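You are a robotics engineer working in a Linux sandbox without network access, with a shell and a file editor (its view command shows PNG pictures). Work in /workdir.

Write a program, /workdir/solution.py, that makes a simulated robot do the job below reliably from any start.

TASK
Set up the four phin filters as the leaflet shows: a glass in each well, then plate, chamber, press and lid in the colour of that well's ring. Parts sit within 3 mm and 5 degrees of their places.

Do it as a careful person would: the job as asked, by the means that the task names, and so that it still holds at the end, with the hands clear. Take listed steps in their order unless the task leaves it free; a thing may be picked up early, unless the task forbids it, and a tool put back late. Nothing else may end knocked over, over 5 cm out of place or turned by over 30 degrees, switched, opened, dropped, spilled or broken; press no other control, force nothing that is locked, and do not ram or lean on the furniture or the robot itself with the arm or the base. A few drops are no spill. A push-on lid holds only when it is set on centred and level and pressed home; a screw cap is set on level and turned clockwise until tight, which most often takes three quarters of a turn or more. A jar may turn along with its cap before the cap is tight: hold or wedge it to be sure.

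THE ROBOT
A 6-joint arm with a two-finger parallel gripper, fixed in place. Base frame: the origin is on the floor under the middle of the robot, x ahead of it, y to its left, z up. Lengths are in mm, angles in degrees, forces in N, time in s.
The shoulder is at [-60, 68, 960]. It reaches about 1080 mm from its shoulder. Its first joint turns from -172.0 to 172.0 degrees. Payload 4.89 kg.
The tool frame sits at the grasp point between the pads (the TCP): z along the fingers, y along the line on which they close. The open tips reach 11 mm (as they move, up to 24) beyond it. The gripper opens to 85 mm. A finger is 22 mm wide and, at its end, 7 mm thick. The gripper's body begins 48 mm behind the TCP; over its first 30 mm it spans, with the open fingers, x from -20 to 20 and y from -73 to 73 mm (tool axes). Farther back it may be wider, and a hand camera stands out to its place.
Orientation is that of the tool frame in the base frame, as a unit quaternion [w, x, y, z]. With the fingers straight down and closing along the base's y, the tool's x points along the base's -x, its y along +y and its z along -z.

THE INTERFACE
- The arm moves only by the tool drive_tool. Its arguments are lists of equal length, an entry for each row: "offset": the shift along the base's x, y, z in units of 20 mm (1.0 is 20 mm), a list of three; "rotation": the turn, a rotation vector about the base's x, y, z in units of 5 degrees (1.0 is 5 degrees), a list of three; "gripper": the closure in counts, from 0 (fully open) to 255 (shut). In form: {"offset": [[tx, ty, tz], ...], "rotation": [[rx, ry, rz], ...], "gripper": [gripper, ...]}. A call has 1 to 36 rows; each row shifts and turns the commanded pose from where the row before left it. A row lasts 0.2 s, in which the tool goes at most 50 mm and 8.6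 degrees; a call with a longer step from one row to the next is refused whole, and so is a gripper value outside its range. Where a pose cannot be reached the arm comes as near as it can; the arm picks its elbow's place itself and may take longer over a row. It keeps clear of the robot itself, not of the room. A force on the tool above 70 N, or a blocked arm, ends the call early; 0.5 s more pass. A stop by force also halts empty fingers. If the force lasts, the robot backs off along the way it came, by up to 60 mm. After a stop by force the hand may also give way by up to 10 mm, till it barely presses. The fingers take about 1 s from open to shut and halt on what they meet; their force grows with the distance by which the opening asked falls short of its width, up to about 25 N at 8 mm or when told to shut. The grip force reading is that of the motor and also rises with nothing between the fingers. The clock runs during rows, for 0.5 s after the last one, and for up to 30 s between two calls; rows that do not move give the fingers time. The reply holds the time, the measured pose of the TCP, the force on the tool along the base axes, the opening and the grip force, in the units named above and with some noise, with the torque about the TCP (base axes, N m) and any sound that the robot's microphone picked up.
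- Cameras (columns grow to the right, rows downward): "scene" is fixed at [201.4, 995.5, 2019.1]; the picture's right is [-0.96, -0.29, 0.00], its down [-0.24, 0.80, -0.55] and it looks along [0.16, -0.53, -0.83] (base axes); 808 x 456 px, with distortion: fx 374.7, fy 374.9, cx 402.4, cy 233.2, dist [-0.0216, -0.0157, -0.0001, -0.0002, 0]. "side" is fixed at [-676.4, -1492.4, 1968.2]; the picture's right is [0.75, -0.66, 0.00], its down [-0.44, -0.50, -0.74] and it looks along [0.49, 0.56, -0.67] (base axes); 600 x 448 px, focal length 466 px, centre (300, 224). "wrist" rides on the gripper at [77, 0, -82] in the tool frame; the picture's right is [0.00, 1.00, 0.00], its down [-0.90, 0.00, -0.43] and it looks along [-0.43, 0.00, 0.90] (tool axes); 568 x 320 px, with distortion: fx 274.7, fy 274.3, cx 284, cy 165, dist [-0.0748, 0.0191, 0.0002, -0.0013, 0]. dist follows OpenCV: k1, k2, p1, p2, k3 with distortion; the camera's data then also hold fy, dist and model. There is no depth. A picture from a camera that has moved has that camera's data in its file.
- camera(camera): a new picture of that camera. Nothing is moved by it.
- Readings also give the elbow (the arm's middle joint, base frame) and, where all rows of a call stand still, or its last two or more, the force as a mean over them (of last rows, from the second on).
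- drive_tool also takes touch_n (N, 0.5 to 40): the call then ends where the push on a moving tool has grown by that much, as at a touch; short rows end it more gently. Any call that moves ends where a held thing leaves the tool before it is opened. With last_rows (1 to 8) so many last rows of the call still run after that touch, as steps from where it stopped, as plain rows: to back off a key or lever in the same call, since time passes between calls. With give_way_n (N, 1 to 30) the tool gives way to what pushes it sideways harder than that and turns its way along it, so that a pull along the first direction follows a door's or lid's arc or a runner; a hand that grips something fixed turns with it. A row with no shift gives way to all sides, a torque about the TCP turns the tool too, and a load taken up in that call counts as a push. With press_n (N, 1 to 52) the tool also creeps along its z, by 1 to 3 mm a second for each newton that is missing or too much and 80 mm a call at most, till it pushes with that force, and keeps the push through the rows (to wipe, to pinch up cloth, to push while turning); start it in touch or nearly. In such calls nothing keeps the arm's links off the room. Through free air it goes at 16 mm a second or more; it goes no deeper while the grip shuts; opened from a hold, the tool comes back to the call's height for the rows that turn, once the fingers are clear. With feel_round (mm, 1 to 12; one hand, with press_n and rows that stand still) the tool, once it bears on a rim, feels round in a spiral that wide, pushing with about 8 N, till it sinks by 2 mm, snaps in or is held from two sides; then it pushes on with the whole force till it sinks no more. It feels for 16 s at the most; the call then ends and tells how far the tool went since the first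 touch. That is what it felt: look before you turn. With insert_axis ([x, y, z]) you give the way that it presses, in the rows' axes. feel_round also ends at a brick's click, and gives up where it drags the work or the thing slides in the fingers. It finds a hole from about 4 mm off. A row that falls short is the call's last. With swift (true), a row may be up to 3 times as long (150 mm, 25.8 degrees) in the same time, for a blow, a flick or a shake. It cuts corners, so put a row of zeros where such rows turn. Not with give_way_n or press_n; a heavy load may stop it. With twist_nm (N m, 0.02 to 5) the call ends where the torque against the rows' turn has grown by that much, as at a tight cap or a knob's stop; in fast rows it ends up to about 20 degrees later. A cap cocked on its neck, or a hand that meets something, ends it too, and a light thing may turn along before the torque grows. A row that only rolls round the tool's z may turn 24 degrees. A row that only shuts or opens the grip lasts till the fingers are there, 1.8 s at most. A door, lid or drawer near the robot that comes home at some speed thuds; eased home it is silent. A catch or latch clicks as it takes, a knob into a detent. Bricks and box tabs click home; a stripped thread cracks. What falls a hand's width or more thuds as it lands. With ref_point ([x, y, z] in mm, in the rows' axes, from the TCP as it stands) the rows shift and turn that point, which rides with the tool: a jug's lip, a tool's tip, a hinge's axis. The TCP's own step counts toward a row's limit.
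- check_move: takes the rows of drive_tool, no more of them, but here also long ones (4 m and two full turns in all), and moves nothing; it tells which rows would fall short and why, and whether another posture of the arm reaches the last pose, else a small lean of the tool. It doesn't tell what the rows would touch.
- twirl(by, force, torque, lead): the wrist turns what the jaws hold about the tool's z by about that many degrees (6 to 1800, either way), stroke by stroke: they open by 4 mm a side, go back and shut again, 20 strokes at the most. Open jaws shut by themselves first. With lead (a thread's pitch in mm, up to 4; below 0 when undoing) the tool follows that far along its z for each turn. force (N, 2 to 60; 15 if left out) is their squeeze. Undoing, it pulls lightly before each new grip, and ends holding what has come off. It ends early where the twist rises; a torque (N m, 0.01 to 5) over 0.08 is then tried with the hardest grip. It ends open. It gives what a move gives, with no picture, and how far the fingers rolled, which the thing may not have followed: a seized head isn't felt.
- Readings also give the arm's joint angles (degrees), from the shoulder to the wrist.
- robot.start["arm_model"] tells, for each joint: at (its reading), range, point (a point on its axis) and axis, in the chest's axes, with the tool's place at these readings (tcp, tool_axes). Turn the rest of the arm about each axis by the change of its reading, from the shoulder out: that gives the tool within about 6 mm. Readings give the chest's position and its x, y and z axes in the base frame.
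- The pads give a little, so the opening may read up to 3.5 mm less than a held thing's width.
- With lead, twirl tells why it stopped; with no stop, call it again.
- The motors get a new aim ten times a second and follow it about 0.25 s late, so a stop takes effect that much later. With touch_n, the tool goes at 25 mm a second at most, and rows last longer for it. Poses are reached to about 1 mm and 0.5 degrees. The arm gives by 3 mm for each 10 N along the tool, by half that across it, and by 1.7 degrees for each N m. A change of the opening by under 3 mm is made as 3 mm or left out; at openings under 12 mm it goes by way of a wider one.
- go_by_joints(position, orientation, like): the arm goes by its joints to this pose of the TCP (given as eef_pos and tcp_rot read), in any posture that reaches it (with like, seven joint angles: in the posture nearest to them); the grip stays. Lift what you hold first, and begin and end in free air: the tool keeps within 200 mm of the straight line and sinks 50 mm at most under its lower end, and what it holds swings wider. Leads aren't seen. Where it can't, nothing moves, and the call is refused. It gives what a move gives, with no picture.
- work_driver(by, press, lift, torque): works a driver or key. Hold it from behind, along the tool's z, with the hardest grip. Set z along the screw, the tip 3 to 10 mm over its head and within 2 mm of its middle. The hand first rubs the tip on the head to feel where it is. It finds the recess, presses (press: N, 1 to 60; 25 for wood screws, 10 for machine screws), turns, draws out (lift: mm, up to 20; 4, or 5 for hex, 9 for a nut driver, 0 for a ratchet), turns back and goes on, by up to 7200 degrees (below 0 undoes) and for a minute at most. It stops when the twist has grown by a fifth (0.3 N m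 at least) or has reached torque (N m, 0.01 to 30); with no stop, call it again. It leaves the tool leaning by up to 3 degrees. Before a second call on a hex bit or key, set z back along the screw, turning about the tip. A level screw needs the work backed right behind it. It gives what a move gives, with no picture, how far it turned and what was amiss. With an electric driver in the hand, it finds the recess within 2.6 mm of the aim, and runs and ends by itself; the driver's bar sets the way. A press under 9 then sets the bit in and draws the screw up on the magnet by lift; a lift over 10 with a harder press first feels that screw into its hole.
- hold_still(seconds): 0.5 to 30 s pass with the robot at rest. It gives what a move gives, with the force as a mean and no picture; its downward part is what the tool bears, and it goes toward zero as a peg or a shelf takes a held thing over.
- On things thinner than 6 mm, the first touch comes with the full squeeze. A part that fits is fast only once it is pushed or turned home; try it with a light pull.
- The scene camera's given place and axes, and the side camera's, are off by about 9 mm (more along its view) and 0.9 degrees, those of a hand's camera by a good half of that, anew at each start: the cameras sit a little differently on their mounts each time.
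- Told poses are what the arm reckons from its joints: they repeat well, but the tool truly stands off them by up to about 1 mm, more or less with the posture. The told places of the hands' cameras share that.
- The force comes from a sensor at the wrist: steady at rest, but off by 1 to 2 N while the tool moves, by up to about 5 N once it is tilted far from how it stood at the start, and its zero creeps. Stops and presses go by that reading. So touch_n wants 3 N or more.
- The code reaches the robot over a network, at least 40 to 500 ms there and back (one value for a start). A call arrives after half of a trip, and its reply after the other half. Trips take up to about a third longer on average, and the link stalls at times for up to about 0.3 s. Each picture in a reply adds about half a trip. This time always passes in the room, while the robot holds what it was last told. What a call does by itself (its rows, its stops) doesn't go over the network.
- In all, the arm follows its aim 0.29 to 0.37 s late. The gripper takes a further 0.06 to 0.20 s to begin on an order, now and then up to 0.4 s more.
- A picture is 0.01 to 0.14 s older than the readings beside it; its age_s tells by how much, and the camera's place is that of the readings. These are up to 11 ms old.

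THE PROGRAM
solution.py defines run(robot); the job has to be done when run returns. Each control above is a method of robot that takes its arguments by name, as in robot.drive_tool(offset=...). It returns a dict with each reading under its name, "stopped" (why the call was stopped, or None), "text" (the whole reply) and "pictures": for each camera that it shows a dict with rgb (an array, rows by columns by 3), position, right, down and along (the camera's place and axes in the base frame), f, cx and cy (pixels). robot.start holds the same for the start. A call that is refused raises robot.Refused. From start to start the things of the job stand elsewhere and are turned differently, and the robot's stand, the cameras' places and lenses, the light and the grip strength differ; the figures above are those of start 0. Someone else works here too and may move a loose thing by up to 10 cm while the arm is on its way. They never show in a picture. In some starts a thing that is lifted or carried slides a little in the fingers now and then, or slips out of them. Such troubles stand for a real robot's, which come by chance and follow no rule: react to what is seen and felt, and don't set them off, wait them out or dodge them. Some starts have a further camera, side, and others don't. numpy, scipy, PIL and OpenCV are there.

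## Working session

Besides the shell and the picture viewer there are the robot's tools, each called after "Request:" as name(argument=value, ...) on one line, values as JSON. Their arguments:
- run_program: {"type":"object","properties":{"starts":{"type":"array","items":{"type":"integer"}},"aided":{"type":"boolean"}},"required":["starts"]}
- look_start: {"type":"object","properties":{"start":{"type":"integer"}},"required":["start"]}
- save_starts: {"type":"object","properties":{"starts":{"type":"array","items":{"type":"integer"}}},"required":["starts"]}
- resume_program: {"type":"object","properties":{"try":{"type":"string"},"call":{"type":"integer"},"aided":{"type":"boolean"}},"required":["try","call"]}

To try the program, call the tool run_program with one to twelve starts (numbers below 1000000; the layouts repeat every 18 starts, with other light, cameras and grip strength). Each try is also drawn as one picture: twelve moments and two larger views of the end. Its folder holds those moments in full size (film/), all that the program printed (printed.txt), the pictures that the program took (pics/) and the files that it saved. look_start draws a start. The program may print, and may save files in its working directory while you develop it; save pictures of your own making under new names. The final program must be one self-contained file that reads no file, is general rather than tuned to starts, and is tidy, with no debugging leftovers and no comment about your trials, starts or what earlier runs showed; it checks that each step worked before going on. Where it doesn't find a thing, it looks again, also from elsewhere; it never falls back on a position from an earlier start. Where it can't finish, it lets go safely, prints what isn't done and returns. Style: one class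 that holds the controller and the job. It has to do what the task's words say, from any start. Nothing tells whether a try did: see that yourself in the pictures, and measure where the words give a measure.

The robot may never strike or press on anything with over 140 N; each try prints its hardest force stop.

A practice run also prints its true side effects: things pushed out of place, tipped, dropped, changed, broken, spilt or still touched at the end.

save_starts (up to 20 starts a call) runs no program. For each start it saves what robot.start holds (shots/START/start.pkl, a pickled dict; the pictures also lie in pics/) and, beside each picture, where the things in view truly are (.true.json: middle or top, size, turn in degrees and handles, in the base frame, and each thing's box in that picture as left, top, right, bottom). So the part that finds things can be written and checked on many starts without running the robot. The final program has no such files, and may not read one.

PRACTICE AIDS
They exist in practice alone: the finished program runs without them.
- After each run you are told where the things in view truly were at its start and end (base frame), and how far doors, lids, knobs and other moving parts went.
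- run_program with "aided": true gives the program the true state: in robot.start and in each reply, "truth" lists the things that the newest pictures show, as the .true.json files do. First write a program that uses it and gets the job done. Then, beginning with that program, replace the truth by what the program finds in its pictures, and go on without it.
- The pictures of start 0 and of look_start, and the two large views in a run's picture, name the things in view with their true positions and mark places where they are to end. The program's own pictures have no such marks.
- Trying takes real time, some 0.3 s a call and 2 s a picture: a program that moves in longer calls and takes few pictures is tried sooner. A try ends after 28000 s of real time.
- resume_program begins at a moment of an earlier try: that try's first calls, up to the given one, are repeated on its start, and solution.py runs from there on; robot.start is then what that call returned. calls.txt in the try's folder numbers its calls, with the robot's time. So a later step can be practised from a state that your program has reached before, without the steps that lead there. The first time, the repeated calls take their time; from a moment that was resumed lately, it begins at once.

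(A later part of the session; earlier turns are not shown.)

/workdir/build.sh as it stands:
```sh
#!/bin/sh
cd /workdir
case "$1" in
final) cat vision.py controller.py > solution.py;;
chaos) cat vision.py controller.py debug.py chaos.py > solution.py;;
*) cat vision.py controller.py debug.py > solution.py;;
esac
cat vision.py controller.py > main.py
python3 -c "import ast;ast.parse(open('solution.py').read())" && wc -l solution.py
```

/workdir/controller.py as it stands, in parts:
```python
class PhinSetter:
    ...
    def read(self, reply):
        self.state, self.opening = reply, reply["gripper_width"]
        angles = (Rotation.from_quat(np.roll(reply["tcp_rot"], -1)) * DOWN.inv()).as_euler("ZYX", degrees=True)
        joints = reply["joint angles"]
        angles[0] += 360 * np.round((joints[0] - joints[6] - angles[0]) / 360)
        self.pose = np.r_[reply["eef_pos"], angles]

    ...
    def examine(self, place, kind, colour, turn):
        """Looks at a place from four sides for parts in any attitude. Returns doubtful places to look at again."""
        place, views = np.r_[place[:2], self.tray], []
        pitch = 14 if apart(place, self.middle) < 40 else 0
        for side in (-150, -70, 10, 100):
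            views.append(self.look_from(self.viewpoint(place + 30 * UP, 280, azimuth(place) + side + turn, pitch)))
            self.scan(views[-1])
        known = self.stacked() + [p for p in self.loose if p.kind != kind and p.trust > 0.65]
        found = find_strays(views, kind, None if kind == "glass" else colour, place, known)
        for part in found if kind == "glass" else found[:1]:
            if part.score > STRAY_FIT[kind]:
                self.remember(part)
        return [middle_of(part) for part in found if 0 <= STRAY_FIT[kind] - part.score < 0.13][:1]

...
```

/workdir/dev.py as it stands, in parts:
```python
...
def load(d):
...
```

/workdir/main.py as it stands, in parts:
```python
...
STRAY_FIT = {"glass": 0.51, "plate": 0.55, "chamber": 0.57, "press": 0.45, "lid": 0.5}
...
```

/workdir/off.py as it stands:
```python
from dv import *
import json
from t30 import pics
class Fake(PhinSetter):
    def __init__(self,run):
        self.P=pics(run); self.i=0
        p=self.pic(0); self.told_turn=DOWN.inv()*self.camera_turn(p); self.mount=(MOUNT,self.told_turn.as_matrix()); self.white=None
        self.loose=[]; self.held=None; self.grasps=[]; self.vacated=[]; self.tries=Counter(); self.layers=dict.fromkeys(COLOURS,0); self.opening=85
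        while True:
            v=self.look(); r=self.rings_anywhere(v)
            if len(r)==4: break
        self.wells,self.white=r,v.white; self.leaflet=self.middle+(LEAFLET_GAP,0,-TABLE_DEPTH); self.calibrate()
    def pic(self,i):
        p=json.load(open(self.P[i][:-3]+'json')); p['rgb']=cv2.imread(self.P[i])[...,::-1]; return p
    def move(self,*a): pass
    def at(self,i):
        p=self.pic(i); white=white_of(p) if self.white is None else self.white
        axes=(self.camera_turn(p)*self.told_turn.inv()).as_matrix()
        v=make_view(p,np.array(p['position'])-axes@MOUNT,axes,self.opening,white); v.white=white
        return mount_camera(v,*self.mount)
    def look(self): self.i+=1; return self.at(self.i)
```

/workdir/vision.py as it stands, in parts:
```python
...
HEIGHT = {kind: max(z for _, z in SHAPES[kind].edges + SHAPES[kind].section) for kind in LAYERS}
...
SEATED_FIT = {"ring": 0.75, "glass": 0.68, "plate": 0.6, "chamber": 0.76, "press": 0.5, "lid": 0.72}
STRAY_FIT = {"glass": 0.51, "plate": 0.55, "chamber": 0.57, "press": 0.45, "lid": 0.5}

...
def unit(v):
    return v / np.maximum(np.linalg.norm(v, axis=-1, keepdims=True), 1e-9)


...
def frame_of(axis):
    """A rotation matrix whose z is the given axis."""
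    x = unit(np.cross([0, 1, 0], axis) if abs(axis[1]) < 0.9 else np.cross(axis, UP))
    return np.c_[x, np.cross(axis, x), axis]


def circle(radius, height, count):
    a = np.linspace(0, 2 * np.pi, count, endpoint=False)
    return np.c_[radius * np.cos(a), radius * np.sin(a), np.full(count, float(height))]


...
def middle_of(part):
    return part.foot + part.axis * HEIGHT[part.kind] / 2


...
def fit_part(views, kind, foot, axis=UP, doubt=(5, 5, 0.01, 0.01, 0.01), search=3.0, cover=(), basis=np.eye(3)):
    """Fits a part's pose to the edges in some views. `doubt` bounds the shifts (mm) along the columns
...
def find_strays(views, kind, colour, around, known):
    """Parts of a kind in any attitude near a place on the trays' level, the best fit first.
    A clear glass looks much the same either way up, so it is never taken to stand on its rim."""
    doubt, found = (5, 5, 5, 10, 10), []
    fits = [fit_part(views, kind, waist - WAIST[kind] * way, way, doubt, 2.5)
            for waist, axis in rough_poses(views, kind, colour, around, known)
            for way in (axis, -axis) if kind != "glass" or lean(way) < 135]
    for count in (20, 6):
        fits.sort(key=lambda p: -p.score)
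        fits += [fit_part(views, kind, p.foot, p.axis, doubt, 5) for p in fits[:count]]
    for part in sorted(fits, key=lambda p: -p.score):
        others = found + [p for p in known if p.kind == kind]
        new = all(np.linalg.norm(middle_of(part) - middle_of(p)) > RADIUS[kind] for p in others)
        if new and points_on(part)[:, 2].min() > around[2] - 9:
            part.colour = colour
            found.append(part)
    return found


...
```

```bash
cd /workdir && for i in $(seq 57); do grep -q "^new" o33b.txt && break; sleep 10; done; tail -1 o33b.txt; cat > t37.py <<'EOF'
import pickle,numpy as np
from main import *
A=pickle.load(open('res33_a.pkl','rb')); B=pickle.load(open('res33.pkl','rb')); C=pickle.load(open('cases2.pkl','rb'))
ok=0
for n,o in B.items():
    s,f,l,t=o['new']; k=C[n]['kind']
    best=max(A[n].values(),key=lambda v:v[0]) if n in A else (0,f,0,0)
    ok+=s>STRAY_FIT[k]
    if abs(s-best[0])>.04 and max(s,best[0])>STRAY_FIT[k]-.05 or abs(s-STRAY_FIT[k])<.05:
        print(n,C[n]['run'][-2:],k[:2],'new %.2f t%.0f'%(s,l),f.round(),'prev %.2f t%.0f d%.0f'%(best[0],best[2],np.linalg.norm(f-best[1])))
print(ok)
EOF
python3 t37.py
```

```text
new 78 21.2s
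7 21 ch new 0.35 t88 [536. 276. 756.] prev 0.56 t88 d4
13 23 pr new 0.47 t1 [551. 360. 755.] prev 0.47 t1 d0
26 32 li new 0.48 t142 [587. 488. 779.] prev 0.48 t142 d0
27 32 li new 0.41 t133 [588. 486. 777.] prev 0.50 t142 d3
28 32 li new 0.46 t133 [588. 486. 776.] prev 0.58 t142 d3
31 34 ch new 0.35 t152 [459. 178. 793.] prev 0.63 t178 d30
37 36 pr new 0.47 t1 [516. 618. 756.] prev 0.47 t1 d0
84 45 ch new 0.61 t0 [560. 451. 756.] prev 0.61 t0 d0
96 02 gl new 0.54 t93 [763.  99. 766.] prev 0.54 t93 d0
97 02 gl new 0.56 t93 [763.  99. 766.] prev 0.56 t93 d0
101 ff pr new 0.50 t111 [625. 710. 755.] prev 0.00 t0 d0
102 ff pr new 0.56 t111 [625. 710. 754.] prev 0.00 t0 d0
106 ff pr new 0.51 t111 [625. 710. 755.] prev 0.00 t0 d0
107 ff pr new 0.55 t111 [625. 710. 755.] prev 0.00 t0 d0
86
```

```bash
cd /workdir && python3 - <<'EOF'
s=open('vision.py').read()
def rep(s,a,b):
    assert s.count(a)==1,a
    return s.replace(a,b)
s=rep(s,'''    for count in (20, 6):
        fits.sort(key=lambda p: -p.score)
        fits += [fit_part(views, kind, p.foot, p.axis, doubt, 5) for p in fits[:count]]
''','''    for count, jolts in ((16, [np.zeros(3)]), (3, circle(0.15, 0, 6)), (2, circle(0.07, 0, 3))):
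        for part, jolt in product(sorted(fits, key=lambda p: -p.score)[:count], jolts):
            axis = unit(part.axis + frame_of(part.axis) @ jolt)
            fits.append(fit_part(views, kind, middle_of(part) - axis * HEIGHT[kind] / 2, axis, doubt, 5))
''')
open('vision.py','w').write(s)
EOF
./build.sh; cp res33.pkl res33_b.pkl; OMP_NUM_THREADS=1 timeout 570 python3 t33.py "[5,6,7,11,26,27,28,30,31,33,53,54,60,62,63,66,89,90,96,97,101,102]" new
```

```text
1356 solution.py
5 start21 68 ch 0.47 0.47 d  8 t130
6 start21 72 ch 0.48 0.50 d 18 t 13
7 start21 112 ch 0.73 0.73 d  0 t 88
11 start23 53 pl 0.67 0.67 d  1 t  1
26 start32 136 li 0.30 0.48 d107 t142
27 start32 140 li 0.50 0.50 d  0 t142
28 start32 770 li 0.57 0.58 d  0 t142
30 start34 88 ch 0.47 0.49 d 12 t  8
31 start34 160 ch 0.60 0.37 d 16 t164
33 start34 205 ch 0.43 0.54 d 68 t  5
53 start40 203 pl 0.50 0.50 d  1 t154
54 start40 207 pl 0.43 0.43 d  1 t153
60 start41 121 ch 0.45 0.52 d 15 t  6
62 start43 64 ch 0.43 0.43 d  6 t131
63 start43 68 ch 0.43 0.51 d187 t 87
66 start43 182 pr 0.60 0.60 d  1 t148
89 start48 108 ch 0.44 0.44 d  0 t177
90 start48 136 ch 0.44 0.45 d  5 t176
96 tart102 41 gl 0.53 0.54 d  0 t 93
97 tart102 45 gl 0.55 0.56 d  1 t 93
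101 off 95 pr 0.00 0.50 d 20 t111
102 off 99 pr 0.00 0.56 d 20 t111
new 4 16.6s
```

```bash
cd /workdir && sed -i 's/"plate": 0.55, "chamber": 0.57, "press": 0.45/"plate": 0.55, "chamber": 0.59, "press": 0.45/' vision.py && sed -i 's/part.score < 0.13\]/part.score < 0.15]/' controller.py && ./build.sh chaos && cat chaos.py
```

```text
1385 solution.py

# ---- rehearsal of drops
_C = Record(picks=0, doom=None, at=None, rng=None)
DROPS, KINDS = 3, range(20)
_pick0, _drive0 = P.pick, P.drive
def _pick(self, part, grasp):
    if _C.rng is None:
        _C.rng = np.random.default_rng(int(self.white[0] * 1e6) + 1); _C.at = set(_C.rng.choice(list(KINDS), DROPS, replace=False))
    n = sum(self.layers.values())
    _C.doom = int(_C.rng.integers(8, 24)) if n in _C.at else None
    _C.at.discard(n)
    return _pick0(self, part, grasp)
def _drive(self, poses, **options):
    if self.held and _C.doom is not None and not options:
        if _C.doom >= len(poses):
            _C.doom -= len(poses)
        else:
            k, _C.doom = _C.doom, None
            p = np.vstack([self.pose, poses[:k + 3]]); t = turn_of(p)
            off = np.diff(p[:, :3], axis=0) / 20; rot = (t[1:] * t[:-1].inv()).as_rotvec(degrees=True) / 5
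            wide = int(max(3 * (85.2 - self.opening - (25 if self.held.kind in ('press', 'lid') else 9)), 0))
            self.read(self.robot.drive_tool(offset=off.tolist(), rotation=rot.tolist(), gripper=[255 if i < k else wide for i in range(len(off))]))
            self.set_opening(85.2 - wide / 3); self.set_opening(0)
            _say(self, 'DROP', self.held.colour, self.held.kind, self.pose, loud=True)
            self.held, self.last_place = None, self.pose[:3]
            raise RuntimeError('dropped')
    if options and self.held and self.pose[2] > self.tray + 60: _C.doom = None
    return _drive0(self, poses, **options)
P.pick, P.drive = _pick, _drive
```

Request:
run_program(starts=[50,51,52,53,54,55])

```text
start 50: the program ran to its end; ended at 1769 s after 745 calls; force stops 0; side effects: none; picture: runs/022_start50/film.png
truly, at the start (base frame, mm): phin carrier middle [589.0, 464.0, 743.0], turned -101.0 degrees; phin glass middle [667.0, 278.0, 772.0], turned -90.0 degrees; red phin plate middle [664.0, 798.0, 743.0], turned -93.0 degrees; red phin chamber middle [519.0, 180.0, 761.0], turned -90.0 degrees; red phin press middle [584.0, 652.0, 755.0], turned -93.0 degrees; red phin lid middle [445.0, 857.0, 746.0], turned -93.0 degrees; phin glass middle [667.0, 180.0, 772.0], turned -90.0 degrees; gold phin plate middle [659.0, 699.0, 743.0], turned -93.0 degrees; gold phin chamber middle [593.0, 229.0, 761.0], turned -90.0 degrees; gold phin press middle [588.0, 752.0, 755.0], turned -93.0 degrees; gold phin lid middle [445.0, 131.0, 746.0], turned -90.0 degrees; phin glass middle [667.0, 82.0, 772.0], turned -90.0 degrees; blue phin plate middle [513.0, 706.0, 743.0], turned -93.0 degrees; blue phin chamber middle [519.0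, 82.0, 761.0], turned -90.0 degrees; blue phin press middle [441.0, 759.0, 755.0], turned -93.0 degrees; blue phin lid middle [445.0, 229.0, 746.0], turned -90.0 degrees
truly, at the end (base frame, mm): phin carrier middle [589.0, 464.0, 743.0], turned -101.0 degrees; phin glass middle [547.0, 524.0, 780.0], turned -75.0 degrees; red phin plate middle [650.0, 505.0, 819.0], turned -102.0 degrees; red phin chamber middle [650.0, 505.0, 846.0], turned -69.0 degrees; red phin press middle [649.0, 505.0, 843.0], turned -101.0 degrees; red phin lid middle [649.0, 505.0, 879.0], turned -127.0 degrees; phin glass middle [649.0, 505.0, 780.0], turned -80.0 degrees; gold phin plate middle [629.0, 403.0, 819.0], turned -108.0 degrees; gold phin chamber middle [786.0, 383.0, 755.0], turned 166.0 degrees; gold phin press middle [589.0, 752.0, 755.0], turned -93.0 degrees; gold phin lid middle [445.0, 131.0, 746.0], turned -90.0 degrees; phin glass middle [630.0, 403.0, 780.0], turned -65.0 degrees; blue phin plate middle [547.0, 524.0, 819.0], turned -106.0 degrees; blue phin chamber middle [548.0, 524.0, 846.0], turned -53.0 degrees; blue phin press middle [547.0, 525.0, 843.0], turned -107.0 degrees; blue phin lid middle [547.0, 524.0, 879.0], turned -73.0 degrees
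 326.1 p40 DROP green plate [552.6 484.1 935.9  43.8  -4.8  -0.1]
 326.1 p40 TROUBLE travel ('green',) RuntimeError('dropped')
 699.9 p81 DROP gold chamber [671.  434.7 953.1  35.1  -0.4   0. ]
 699.9 p81 TROUBLE travel ('gold',) RuntimeError('dropped')
 785.0 p94 TROUBLE install ('gold',) RuntimeError('there was no room to grip it')
 867.2 p107 TROUBLE install ('gold',) RuntimeError('there was no room to grip it')
 951.6 p120 TROUBLE install ('gold',) RuntimeError('there was no room to grip it')
1034.3 p133 TROUBLE install ('gold',) RuntimeError('there was no room to grip it')
1463.4 p181 DROP red lid [483.6 801.7 860.9  65.4 -10.2  -0.1]
1463.4 p181 TROUBLE travel ('red',) RuntimeError('dropped')
1586.1 p198 TROUBLE install ('gold',) RuntimeError('there was no room to grip it')
1672.7 p210 TROUBLE install ('gold',) RuntimeError('there was no room to grip it')
Not done: chamber, press, lid of the gold filter.
The last trouble: there was no room to grip it.
layers [5, 2, 5, 5] sim 1769 real 800 pics 227

start 51: the program ran to its end; ended at 1479 s after 655 calls; force stops 0; side effects: none; picture: runs/022_start51/film.png
truly, at the start (base frame, mm): phin carrier middle [618.0, 476.0, 743.0], turned -85.0 degrees; phin glass middle [657.0, 290.0, 772.0], turned -87.0 degrees; red phin plate middle [663.0, 800.0, 743.0], turned -90.0 degrees; red phin chamber middle [515.0, 185.0, 761.0], turned -87.0 degrees; red phin press middle [590.0, 650.0, 755.0], turned -90.0 degrees; red phin lid middle [442.0, 848.0, 746.0], turned -90.0 degrees; phin glass middle [663.0, 192.0, 772.0], turned -87.0 degrees; gold phin plate middle [663.0, 700.0, 743.0], turned -90.0 degrees; gold phin chamber middle [586.0, 237.0, 761.0], turned -87.0 degrees; gold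 phin press middle [590.0, 750.0, 755.0], turned -90.0 degrees; gold phin lid middle [443.0, 132.0, 746.0], turned -87.0 degrees; phin glass middle [668.0, 94.0, 772.0], turned -87.0 degrees; blue phin plate middle [517.0, 700.0, 743.0], turned -90.0 degrees; blue phin chamber middle [520.0, 87.0, 761.0], turned -87.0 degrees; blue phin press middle [442.0, 750.0, 755.0], turned -90.0 degrees; blue phin lid middle [438.0, 230.0, 746.0], turned -87.0 degrees
truly, at the end (base frame, mm): phin carrier middle [618.0, 476.0, 743.0], turned -85.0 degrees; phin glass middle [561.0, 523.0, 780.0], turned -80.0 degrees; red phin plate middle [664.0, 533.0, 819.0], turned -99.0 degrees; red phin chamber middle [665.0, 533.0, 846.0], turned -66.0 degrees; red phin press middle [665.0, 533.0, 843.0], turned -79.0 degrees; red phin lid middle [664.0, 533.0, 879.0], turned -119.0 degrees; phin glass middle [665.0, 533.0, 780.0], turned -63.0 degrees; gold phin plate middle [674.0, 429.0, 819.0], turned -105.0 degrees; gold phin chamber middle [675.0, 429.0, 846.0], turned -73.0 degrees; gold phin press middle [675.0, 429.0, 843.0], turned -105.0 degrees; gold phin lid middle [675.0, 429.0, 879.0], turned -72.0 degrees; phin glass middle [571.0, 420.0, 780.0], turned -58.0 degrees; blue phin plate middle [561.0, 523.0, 819.0], turned -37.0 degrees; blue phin chamber middle [561.0, 523.0, 846.0], turned -51.0 degrees; blue phin press middle [561.0, 523.0, 843.0], turned -104.0 degrees; blue phin lid middle [561.0, 523.0, 879.0], turned -70.0 degrees
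 206.9 p27 SOUND heard: thud
 210.0 p27 DROP None glass [639.5 262.5 894.5  19.6  -0.1  -0.1]
 210.0 p27 TROUBLE travel ('gold',) RuntimeError('dropped')
 336.2 p42 RESEAT green glass
 546.6 p65 DROP blue plate [568.3 532.1 881.1  46.2   0.2   0.5]
 546.6 p65 TROUBLE travel ('blue',) RuntimeError('dropped')
1066.1 p120 SOUND heard: thud
1068.9 p120 DROP green press [584.  648.5 954.2  10.4 -22.4   0.1]
1068.9 p120 TROUBLE travel ('green',) RuntimeError('dropped')
layers [5, 5, 5, 5] sim 1479 real 604 pics 169

start 52: the program ran to its end; ended at 1652 s after 667 calls; force stops 0; side effects: none; picture: runs/022_start52/film.png
truly, at the start (base frame, mm): phin carrier middle [632.0, 406.0, 743.0], turned -84.0 degrees; phin glass middle [650.0, 230.0, 772.0], turned -88.0 degrees; red phin plate middle [648.0, 748.0, 743.0], turned -87.0 degrees; red phin chamber middle [506.0, 127.0, 761.0], turned -88.0 degrees; red phin press middle [583.0, 595.0, 755.0], turned -87.0 degrees; red phin lid middle [425.0, 785.0, 746.0], turned -87.0 degrees; phin glass middle [654.0, 132.0, 772.0], turned -88.0 degrees; gold phin plate middle [653.0, 648.0, 743.0], turned -87.0 degrees; gold phin chamber middle [577.0, 157.0, 761.0], turned -16.0 degrees; gold phin press middle [578.0, 694.0, 755.0], turned -87.0 degrees; gold phin lid middle [433.0, 75.0, 746.0], turned -88.0 degrees; phin glass middle [657.0, 34.0, 772.0], turned -88.0 degrees; blue phin plate middle [507.0, 641.0, 743.0], turned -87.0 degrees; blue phin chamber middle [509.0, 29.0, 761.0], turned -88.0 degrees; blue phin press middle [430.0, 687.0, 755.0], turned -87.0 degrees; blue phin lid middle [430.0, 173.0, 746.0], turned -88.0 degrees
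truly, at the end (base frame, mm): phin carrier middle [632.0, 406.0, 743.0], turned -84.0 degrees; phin glass middle [576.0, 453.0, 780.0], turned -87.0 degrees; red phin plate middle [680.0, 464.0, 819.0], turned -114.0 degrees; red phin chamber middle [680.0, 463.0, 846.0], turned -71.0 degrees; red phin press middle [679.0, 463.0, 843.0], turned -24.0 degrees; red phin lid middle [679.0, 462.0, 879.0], turned -121.0 degrees; phin glass middle [679.0, 463.0, 780.0], turned -81.0 degrees; gold phin plate middle [690.0, 359.0, 819.0], turned -106.0 degrees; gold phin chamber middle [689.0, 359.0, 846.0], turned -6.0 degrees; gold phin press middle [689.0, 359.0, 843.0], turned -107.0 degrees; gold phin lid middle [689.0, 359.0, 879.0], turned -71.0 degrees; phin glass middle [585.0, 349.0, 780.0], turned -55.0 degrees; blue phin plate middle [576.0, 453.0, 819.0], turned -89.0 degrees; blue phin chamber middle [576.0, 453.0, 846.0], turned -47.0 degrees; blue phin press middle [576.0, 453.0, 843.0], turned -106.0 degrees; blue phin lid middle [575.0, 453.0, 879.0], turned -77.0 degrees
 406.1 p45 DROP blue plate [584.5 530.6 912.8  46.4  -0.1  -0. ]
 406.1 p45 TROUBLE travel ('blue',) RuntimeError('dropped')
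 679.4 p71 SOUND heard: thud
 682.9 p71 DROP red plate [695.7 499.5 951.1  37.4 -10.    0.2]
 682.9 p71 TROUBLE travel ('red',) RuntimeError('dropped')
1150.9 p120 DROP green press [617.7 708.5 865.2  53.1 -10.2   0.2]
1150.9 p120 TROUBLE travel ('green',) RuntimeError('dropped')
1540.3 p159 RESEAT gold lid
layers [5, 5, 5, 5] sim 1652 real 663 pics 174

start 53: the program ran to its end; ended at 1424 s after 640 calls; force stops 0; side effects: none; picture: runs/022_start53/film.png
truly, at the start (base frame, mm): phin carrier middle [689.0, 434.0, 743.0], turned -92.0 degrees; phin glass middle [692.0, 237.0, 772.0], turned -87.0 degrees; red phin plate middle [711.0, 749.0, 743.0], turned -90.0 degrees; red phin chamber middle [549.0, 132.0, 761.0], turned -87.0 degrees; red phin press middle [637.0, 600.0, 755.0], turned -90.0 degrees; red phin lid middle [490.0, 799.0, 746.0], turned -90.0 degrees; phin glass middle [696.0, 139.0, 772.0], turned -87.0 degrees; gold phin plate middle [710.0, 649.0, 743.0], turned -90.0 degrees; gold phin chamber middle [620.0, 185.0, 761.0], turned -87.0 degrees; gold phin press middle [638.0, 700.0, 755.0], turned -90.0 degrees; gold phin lid middle [477.0, 80.0, 746.0], turned -87.0 degrees; phin glass middle [701.0, 41.0, 772.0], turned -87.0 degrees; blue phin plate middle [564.0, 650.0, 743.0], turned -90.0 degrees; blue phin chamber middle [553.0, 34.0, 761.0], turned -87.0 degrees; blue phin press middle [490.0, 701.0, 755.0], turned -90.0 degrees; blue phin lid middle [472.0, 178.0, 746.0], turned -87.0 degrees
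truly, at the end (base frame, mm): phin carrier middle [689.0, 434.0, 743.0], turned -92.0 degrees; phin glass middle [638.0, 487.0, 780.0], turned -87.0 degrees; red phin plate middle [741.0, 483.0, 819.0], turned -129.0 degrees; red phin chamber middle [741.0, 484.0, 846.0], turned -71.0 degrees; red phin press middle [741.0, 484.0, 843.0], turned 4.0 degrees; red phin lid middle [741.0, 484.0, 879.0], turned -120.0 degrees; phin glass middle [741.0, 484.0, 780.0], turned -86.0 degrees; gold phin plate middle [740.0, 380.0, 819.0], turned -102.0 degrees; gold phin chamber middle [740.0, 380.0, 846.0], turned -78.0 degrees; gold phin press middle [739.0, 380.0, 843.0], turned -111.0 degrees; gold phin lid middle [739.0, 380.0, 879.0], turned -68.0 degrees; phin glass middle [635.0, 383.0, 780.0], turned -49.0 degrees; blue phin plate middle [638.0, 487.0, 819.0], turned -100.0 degrees; blue phin chamber middle [638.0, 487.0, 846.0], turned -44.0 degrees; blue phin press middle [639.0, 487.0, 843.0], turned -110.0 degrees; blue phin lid middle [637.0, 487.0, 879.0], turned -67.0 degrees
 424.2 p50 DROP red plate [ 694.9  590.7  882.8 -127.1   19.1    0.2]
 424.2 p50 TROUBLE travel ('red',) RuntimeError('dropped')
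 673.2 p79 DROP green chamber [676.9 409.3 947.2  33.5   0.2  -0.3]
 673.2 p79 TROUBLE travel ('green',) RuntimeError('dropped')
 866.4 p102 SOUND heard: thud
 869.2 p102 DROP red press [649.1 592.4 953.6   2.7  -0.2  -0. ]
 869.2 p102 TROUBLE travel ('red',) RuntimeError('dropped')
1367.6 p158 RESEAT red lid
layers [5, 5, 5, 5] sim 1423 real 606 pics 168

start 54: the program ran to its end; ended at 1724 s after 695 calls; force stops 0; side effects: none; picture: runs/022_start54/film.png
truly, at the start (base frame, mm): phin carrier middle [516.0, 514.0, 743.0], turned 100.0 degrees; phin glass middle [618.0, 327.0, 772.0], turned -88.0 degrees; red phin plate middle [610.0, 844.0, 743.0], turned -90.0 degrees; red phin chamber middle [474.0, 224.0, 761.0], turned -88.0 degrees; red phin press middle [536.0, 695.0, 755.0], turned -90.0 degrees; red phin lid middle [389.0, 893.0, 746.0], turned -90.0 degrees; phin glass middle [622.0, 229.0, 772.0], turned -88.0 degrees; gold phin plate middle [609.0, 744.0, 743.0], turned -90.0 degrees; gold phin chamber middle [546.0, 275.0, 761.0], turned -88.0 degrees; gold phin press middle [537.0, 795.0, 755.0], turned -90.0 degrees; gold phin lid middle [402.0, 172.0, 746.0], turned -88.0 degrees; phin glass middle [625.0, 131.0, 772.0], turned -88.0 degrees; blue phin plate middle [463.0, 745.0, 743.0], turned -90.0 degrees; blue phin chamber middle [477.0, 126.0, 761.0], turned -88.0 degrees; blue phin press middle [389.0, 795.0, 755.0], turned -90.0 degrees; blue phin lid middle [398.0, 270.0, 746.0], turned -88.0 degrees
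truly, at the end (base frame, mm): phin carrier middle [516.0, 514.0, 743.0], turned 100.0 degrees; phin glass middle [456.0, 556.0, 780.0], turned -74.0 degrees; red phin plate middle [474.0, 453.0, 819.0], turned -109.0 degrees; red phin chamber middle [474.0, 453.0, 846.0], turned -71.0 degrees; red phin press middle [475.0, 453.0, 843.0], turned -73.0 degrees; red phin lid middle [474.0, 453.0, 879.0], turned -114.0 degrees; phin glass middle [474.0, 452.0, 780.0], turned -134.0 degrees; gold phin plate middle [456.0, 556.0, 819.0], turned -80.0 degrees; gold phin chamber middle [456.0, 556.0, 846.0], turned -66.0 degrees; gold phin press middle [456.0, 557.0, 843.0], turned -95.0 degrees; gold phin lid middle [456.0, 555.0, 879.0], turned -59.0 degrees; phin glass middle [558.0, 574.0, 780.0], turned -167.0 degrees; blue phin plate middle [578.0, 471.0, 819.0], turned -108.0 degrees; blue phin chamber middle [577.0, 471.0, 846.0], turned -66.0 degrees; blue phin press middle [577.0, 471.0, 843.0], turned -132.0 degrees; blue phin lid middle [576.0, 471.0, 879.0], turned -86.0 degrees
 160.2 p21 STOP stopped in row 6: the held thing left the tool; the commande [621.6 229.  852.4  30.   -0.2  -0.3] w 31.5 F [-0.5, 0.0, -0.4]
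 161.5 p21 TROUBLE _drive ('green',) RuntimeError('the part slipped out of the fingers')
 377.7 p43 DROP None glass [589.4 364.9 903.2  32.8  -0.1   0.3]
 377.7 p43 TROUBLE travel ('green',) RuntimeError('dropped')
 923.8 p95 DROP gold chamber [533.8 342.1 902.6  34.7   0.1  -0.2]
 923.8 p95 TROUBLE travel ('gold',) RuntimeError('dropped')
1244.0 p129 DROP blue press [608.6 511.9 996.9  43.1   0.2   0.1]
1244.0 p129 TROUBLE travel ('blue',) RuntimeError('dropped')
layers [5, 5, 5, 5] sim 1724 real 694 pics 182

start 55: the program ran to its end; ended at 1375 s after 621 calls; force stops 0; side effects: none; picture: runs/022_start55/film.png
truly, at the start (base frame, mm): phin carrier middle [588.0, 418.0, 743.0], turned -84.0 degrees; phin glass middle [612.0, 222.0, 772.0], turned -92.0 degrees; red phin plate middle [613.0, 750.0, 743.0], turned -90.0 degrees; red phin chamber middle [460.0, 130.0, 761.0], turned -92.0 degrees; red phin press middle [540.0, 600.0, 755.0], turned -90.0 degrees; red phin lid middle [392.0, 798.0, 746.0], turned -90.0 degrees; phin glass middle [608.0, 124.0, 772.0], turned -92.0 degrees; gold phin plate middle [613.0, 650.0, 743.0], turned -90.0 degrees; gold phin chamber middle [536.0, 176.0, 761.0], turned -92.0 degrees; gold phin press middle [540.0, 700.0, 755.0], turned -90.0 degrees; gold phin lid middle [384.0, 84.0, 746.0], turned -92.0 degrees; phin glass middle [604.0, 26.0, 772.0], turned -92.0 degrees; blue phin plate middle [467.0, 650.0, 743.0], turned -90.0 degrees; blue phin chamber middle [456.0, 32.0, 761.0], turned -92.0 degrees; blue phin press middle [392.0, 700.0, 755.0], turned -90.0 degrees; blue phin lid middle [388.0, 182.0, 746.0], turned -92.0 degrees
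truly, at the end (base frame, mm): phin carrier middle [588.0, 418.0, 743.0], turned -84.0 degrees; phin glass middle [530.0, 464.0, 780.0], turned -78.0 degrees; red phin plate middle [634.0, 476.0, 819.0], turned -99.0 degrees; red phin chamber middle [634.0, 476.0, 846.0], turned -72.0 degrees; red phin press middle [633.0, 475.0, 843.0], turned -91.0 degrees; red phin lid middle [633.0, 475.0, 879.0], turned -135.0 degrees; phin glass middle [645.0, 372.0, 780.0], turned -91.0 degrees; gold phin plate middle [646.0, 372.0, 819.0], turned -107.0 degrees; gold phin chamber middle [645.0, 372.0, 846.0], turned -79.0 degrees; gold phin press middle [646.0, 372.0, 843.0], turned -117.0 degrees; gold phin lid middle [645.0, 372.0, 879.0], turned -72.0 degrees; phin glass middle [542.0, 360.0, 780.0], turned -35.0 degrees; blue phin plate middle [530.0, 464.0, 819.0], turned -105.0 degrees; blue phin chamber middle [530.0, 464.0, 846.0], turned -51.0 degrees; blue phin press middle [531.0, 464.0, 843.0], turned -105.0 degrees; blue phin lid middle [530.0, 464.0, 879.0], turned -78.0 degrees
 145.3 p20 SOUND heard: thud
 148.4 p20 DROP None glass [611.9 143.5 893.6  30.4  -0.1  -0.4]
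 148.4 p20 TROUBLE travel ('red',) RuntimeError('dropped')
 319.8 p39 RESEAT green glass
 991.6 p112 SOUND heard: thud
 994.5 p112 DROP green lid [416.5 577.2 915.4  56.8   0.1  -0.2]
 994.5 p112 TROUBLE travel ('green',) RuntimeError('dropped')
1186.1 p136 SOUND heard: thud
1189.1 p136 DROP red lid [558.1 631.9 925.5  52.5   0.    0. ]
1189.1 p136 TROUBLE travel ('red',) RuntimeError('dropped')
layers [5, 5, 5, 5] sim 1375 real 561 pics 163
```

```bash
cd /workdir && cat build.sh && ./build.sh final && wc solution.py && awk 'length>120' solution.py | head && python3 -m pyflakes solution.py 2>&1 | head
```

```text
#!/bin/sh
cd /workdir
case "$1" in
final) cat vision.py controller.py > solution.py;;
chaos) cat vision.py controller.py debug.py chaos.py > solution.py;;
*) cat vision.py controller.py debug.py > solution.py;;
esac
cat vision.py controller.py > main.py
python3 -c "import ast;ast.parse(open('solution.py').read())" && wc -l solution.py
1279 solution.py
 1279  7979 64582 solution.py
python3.13: No module named pyflakes
```

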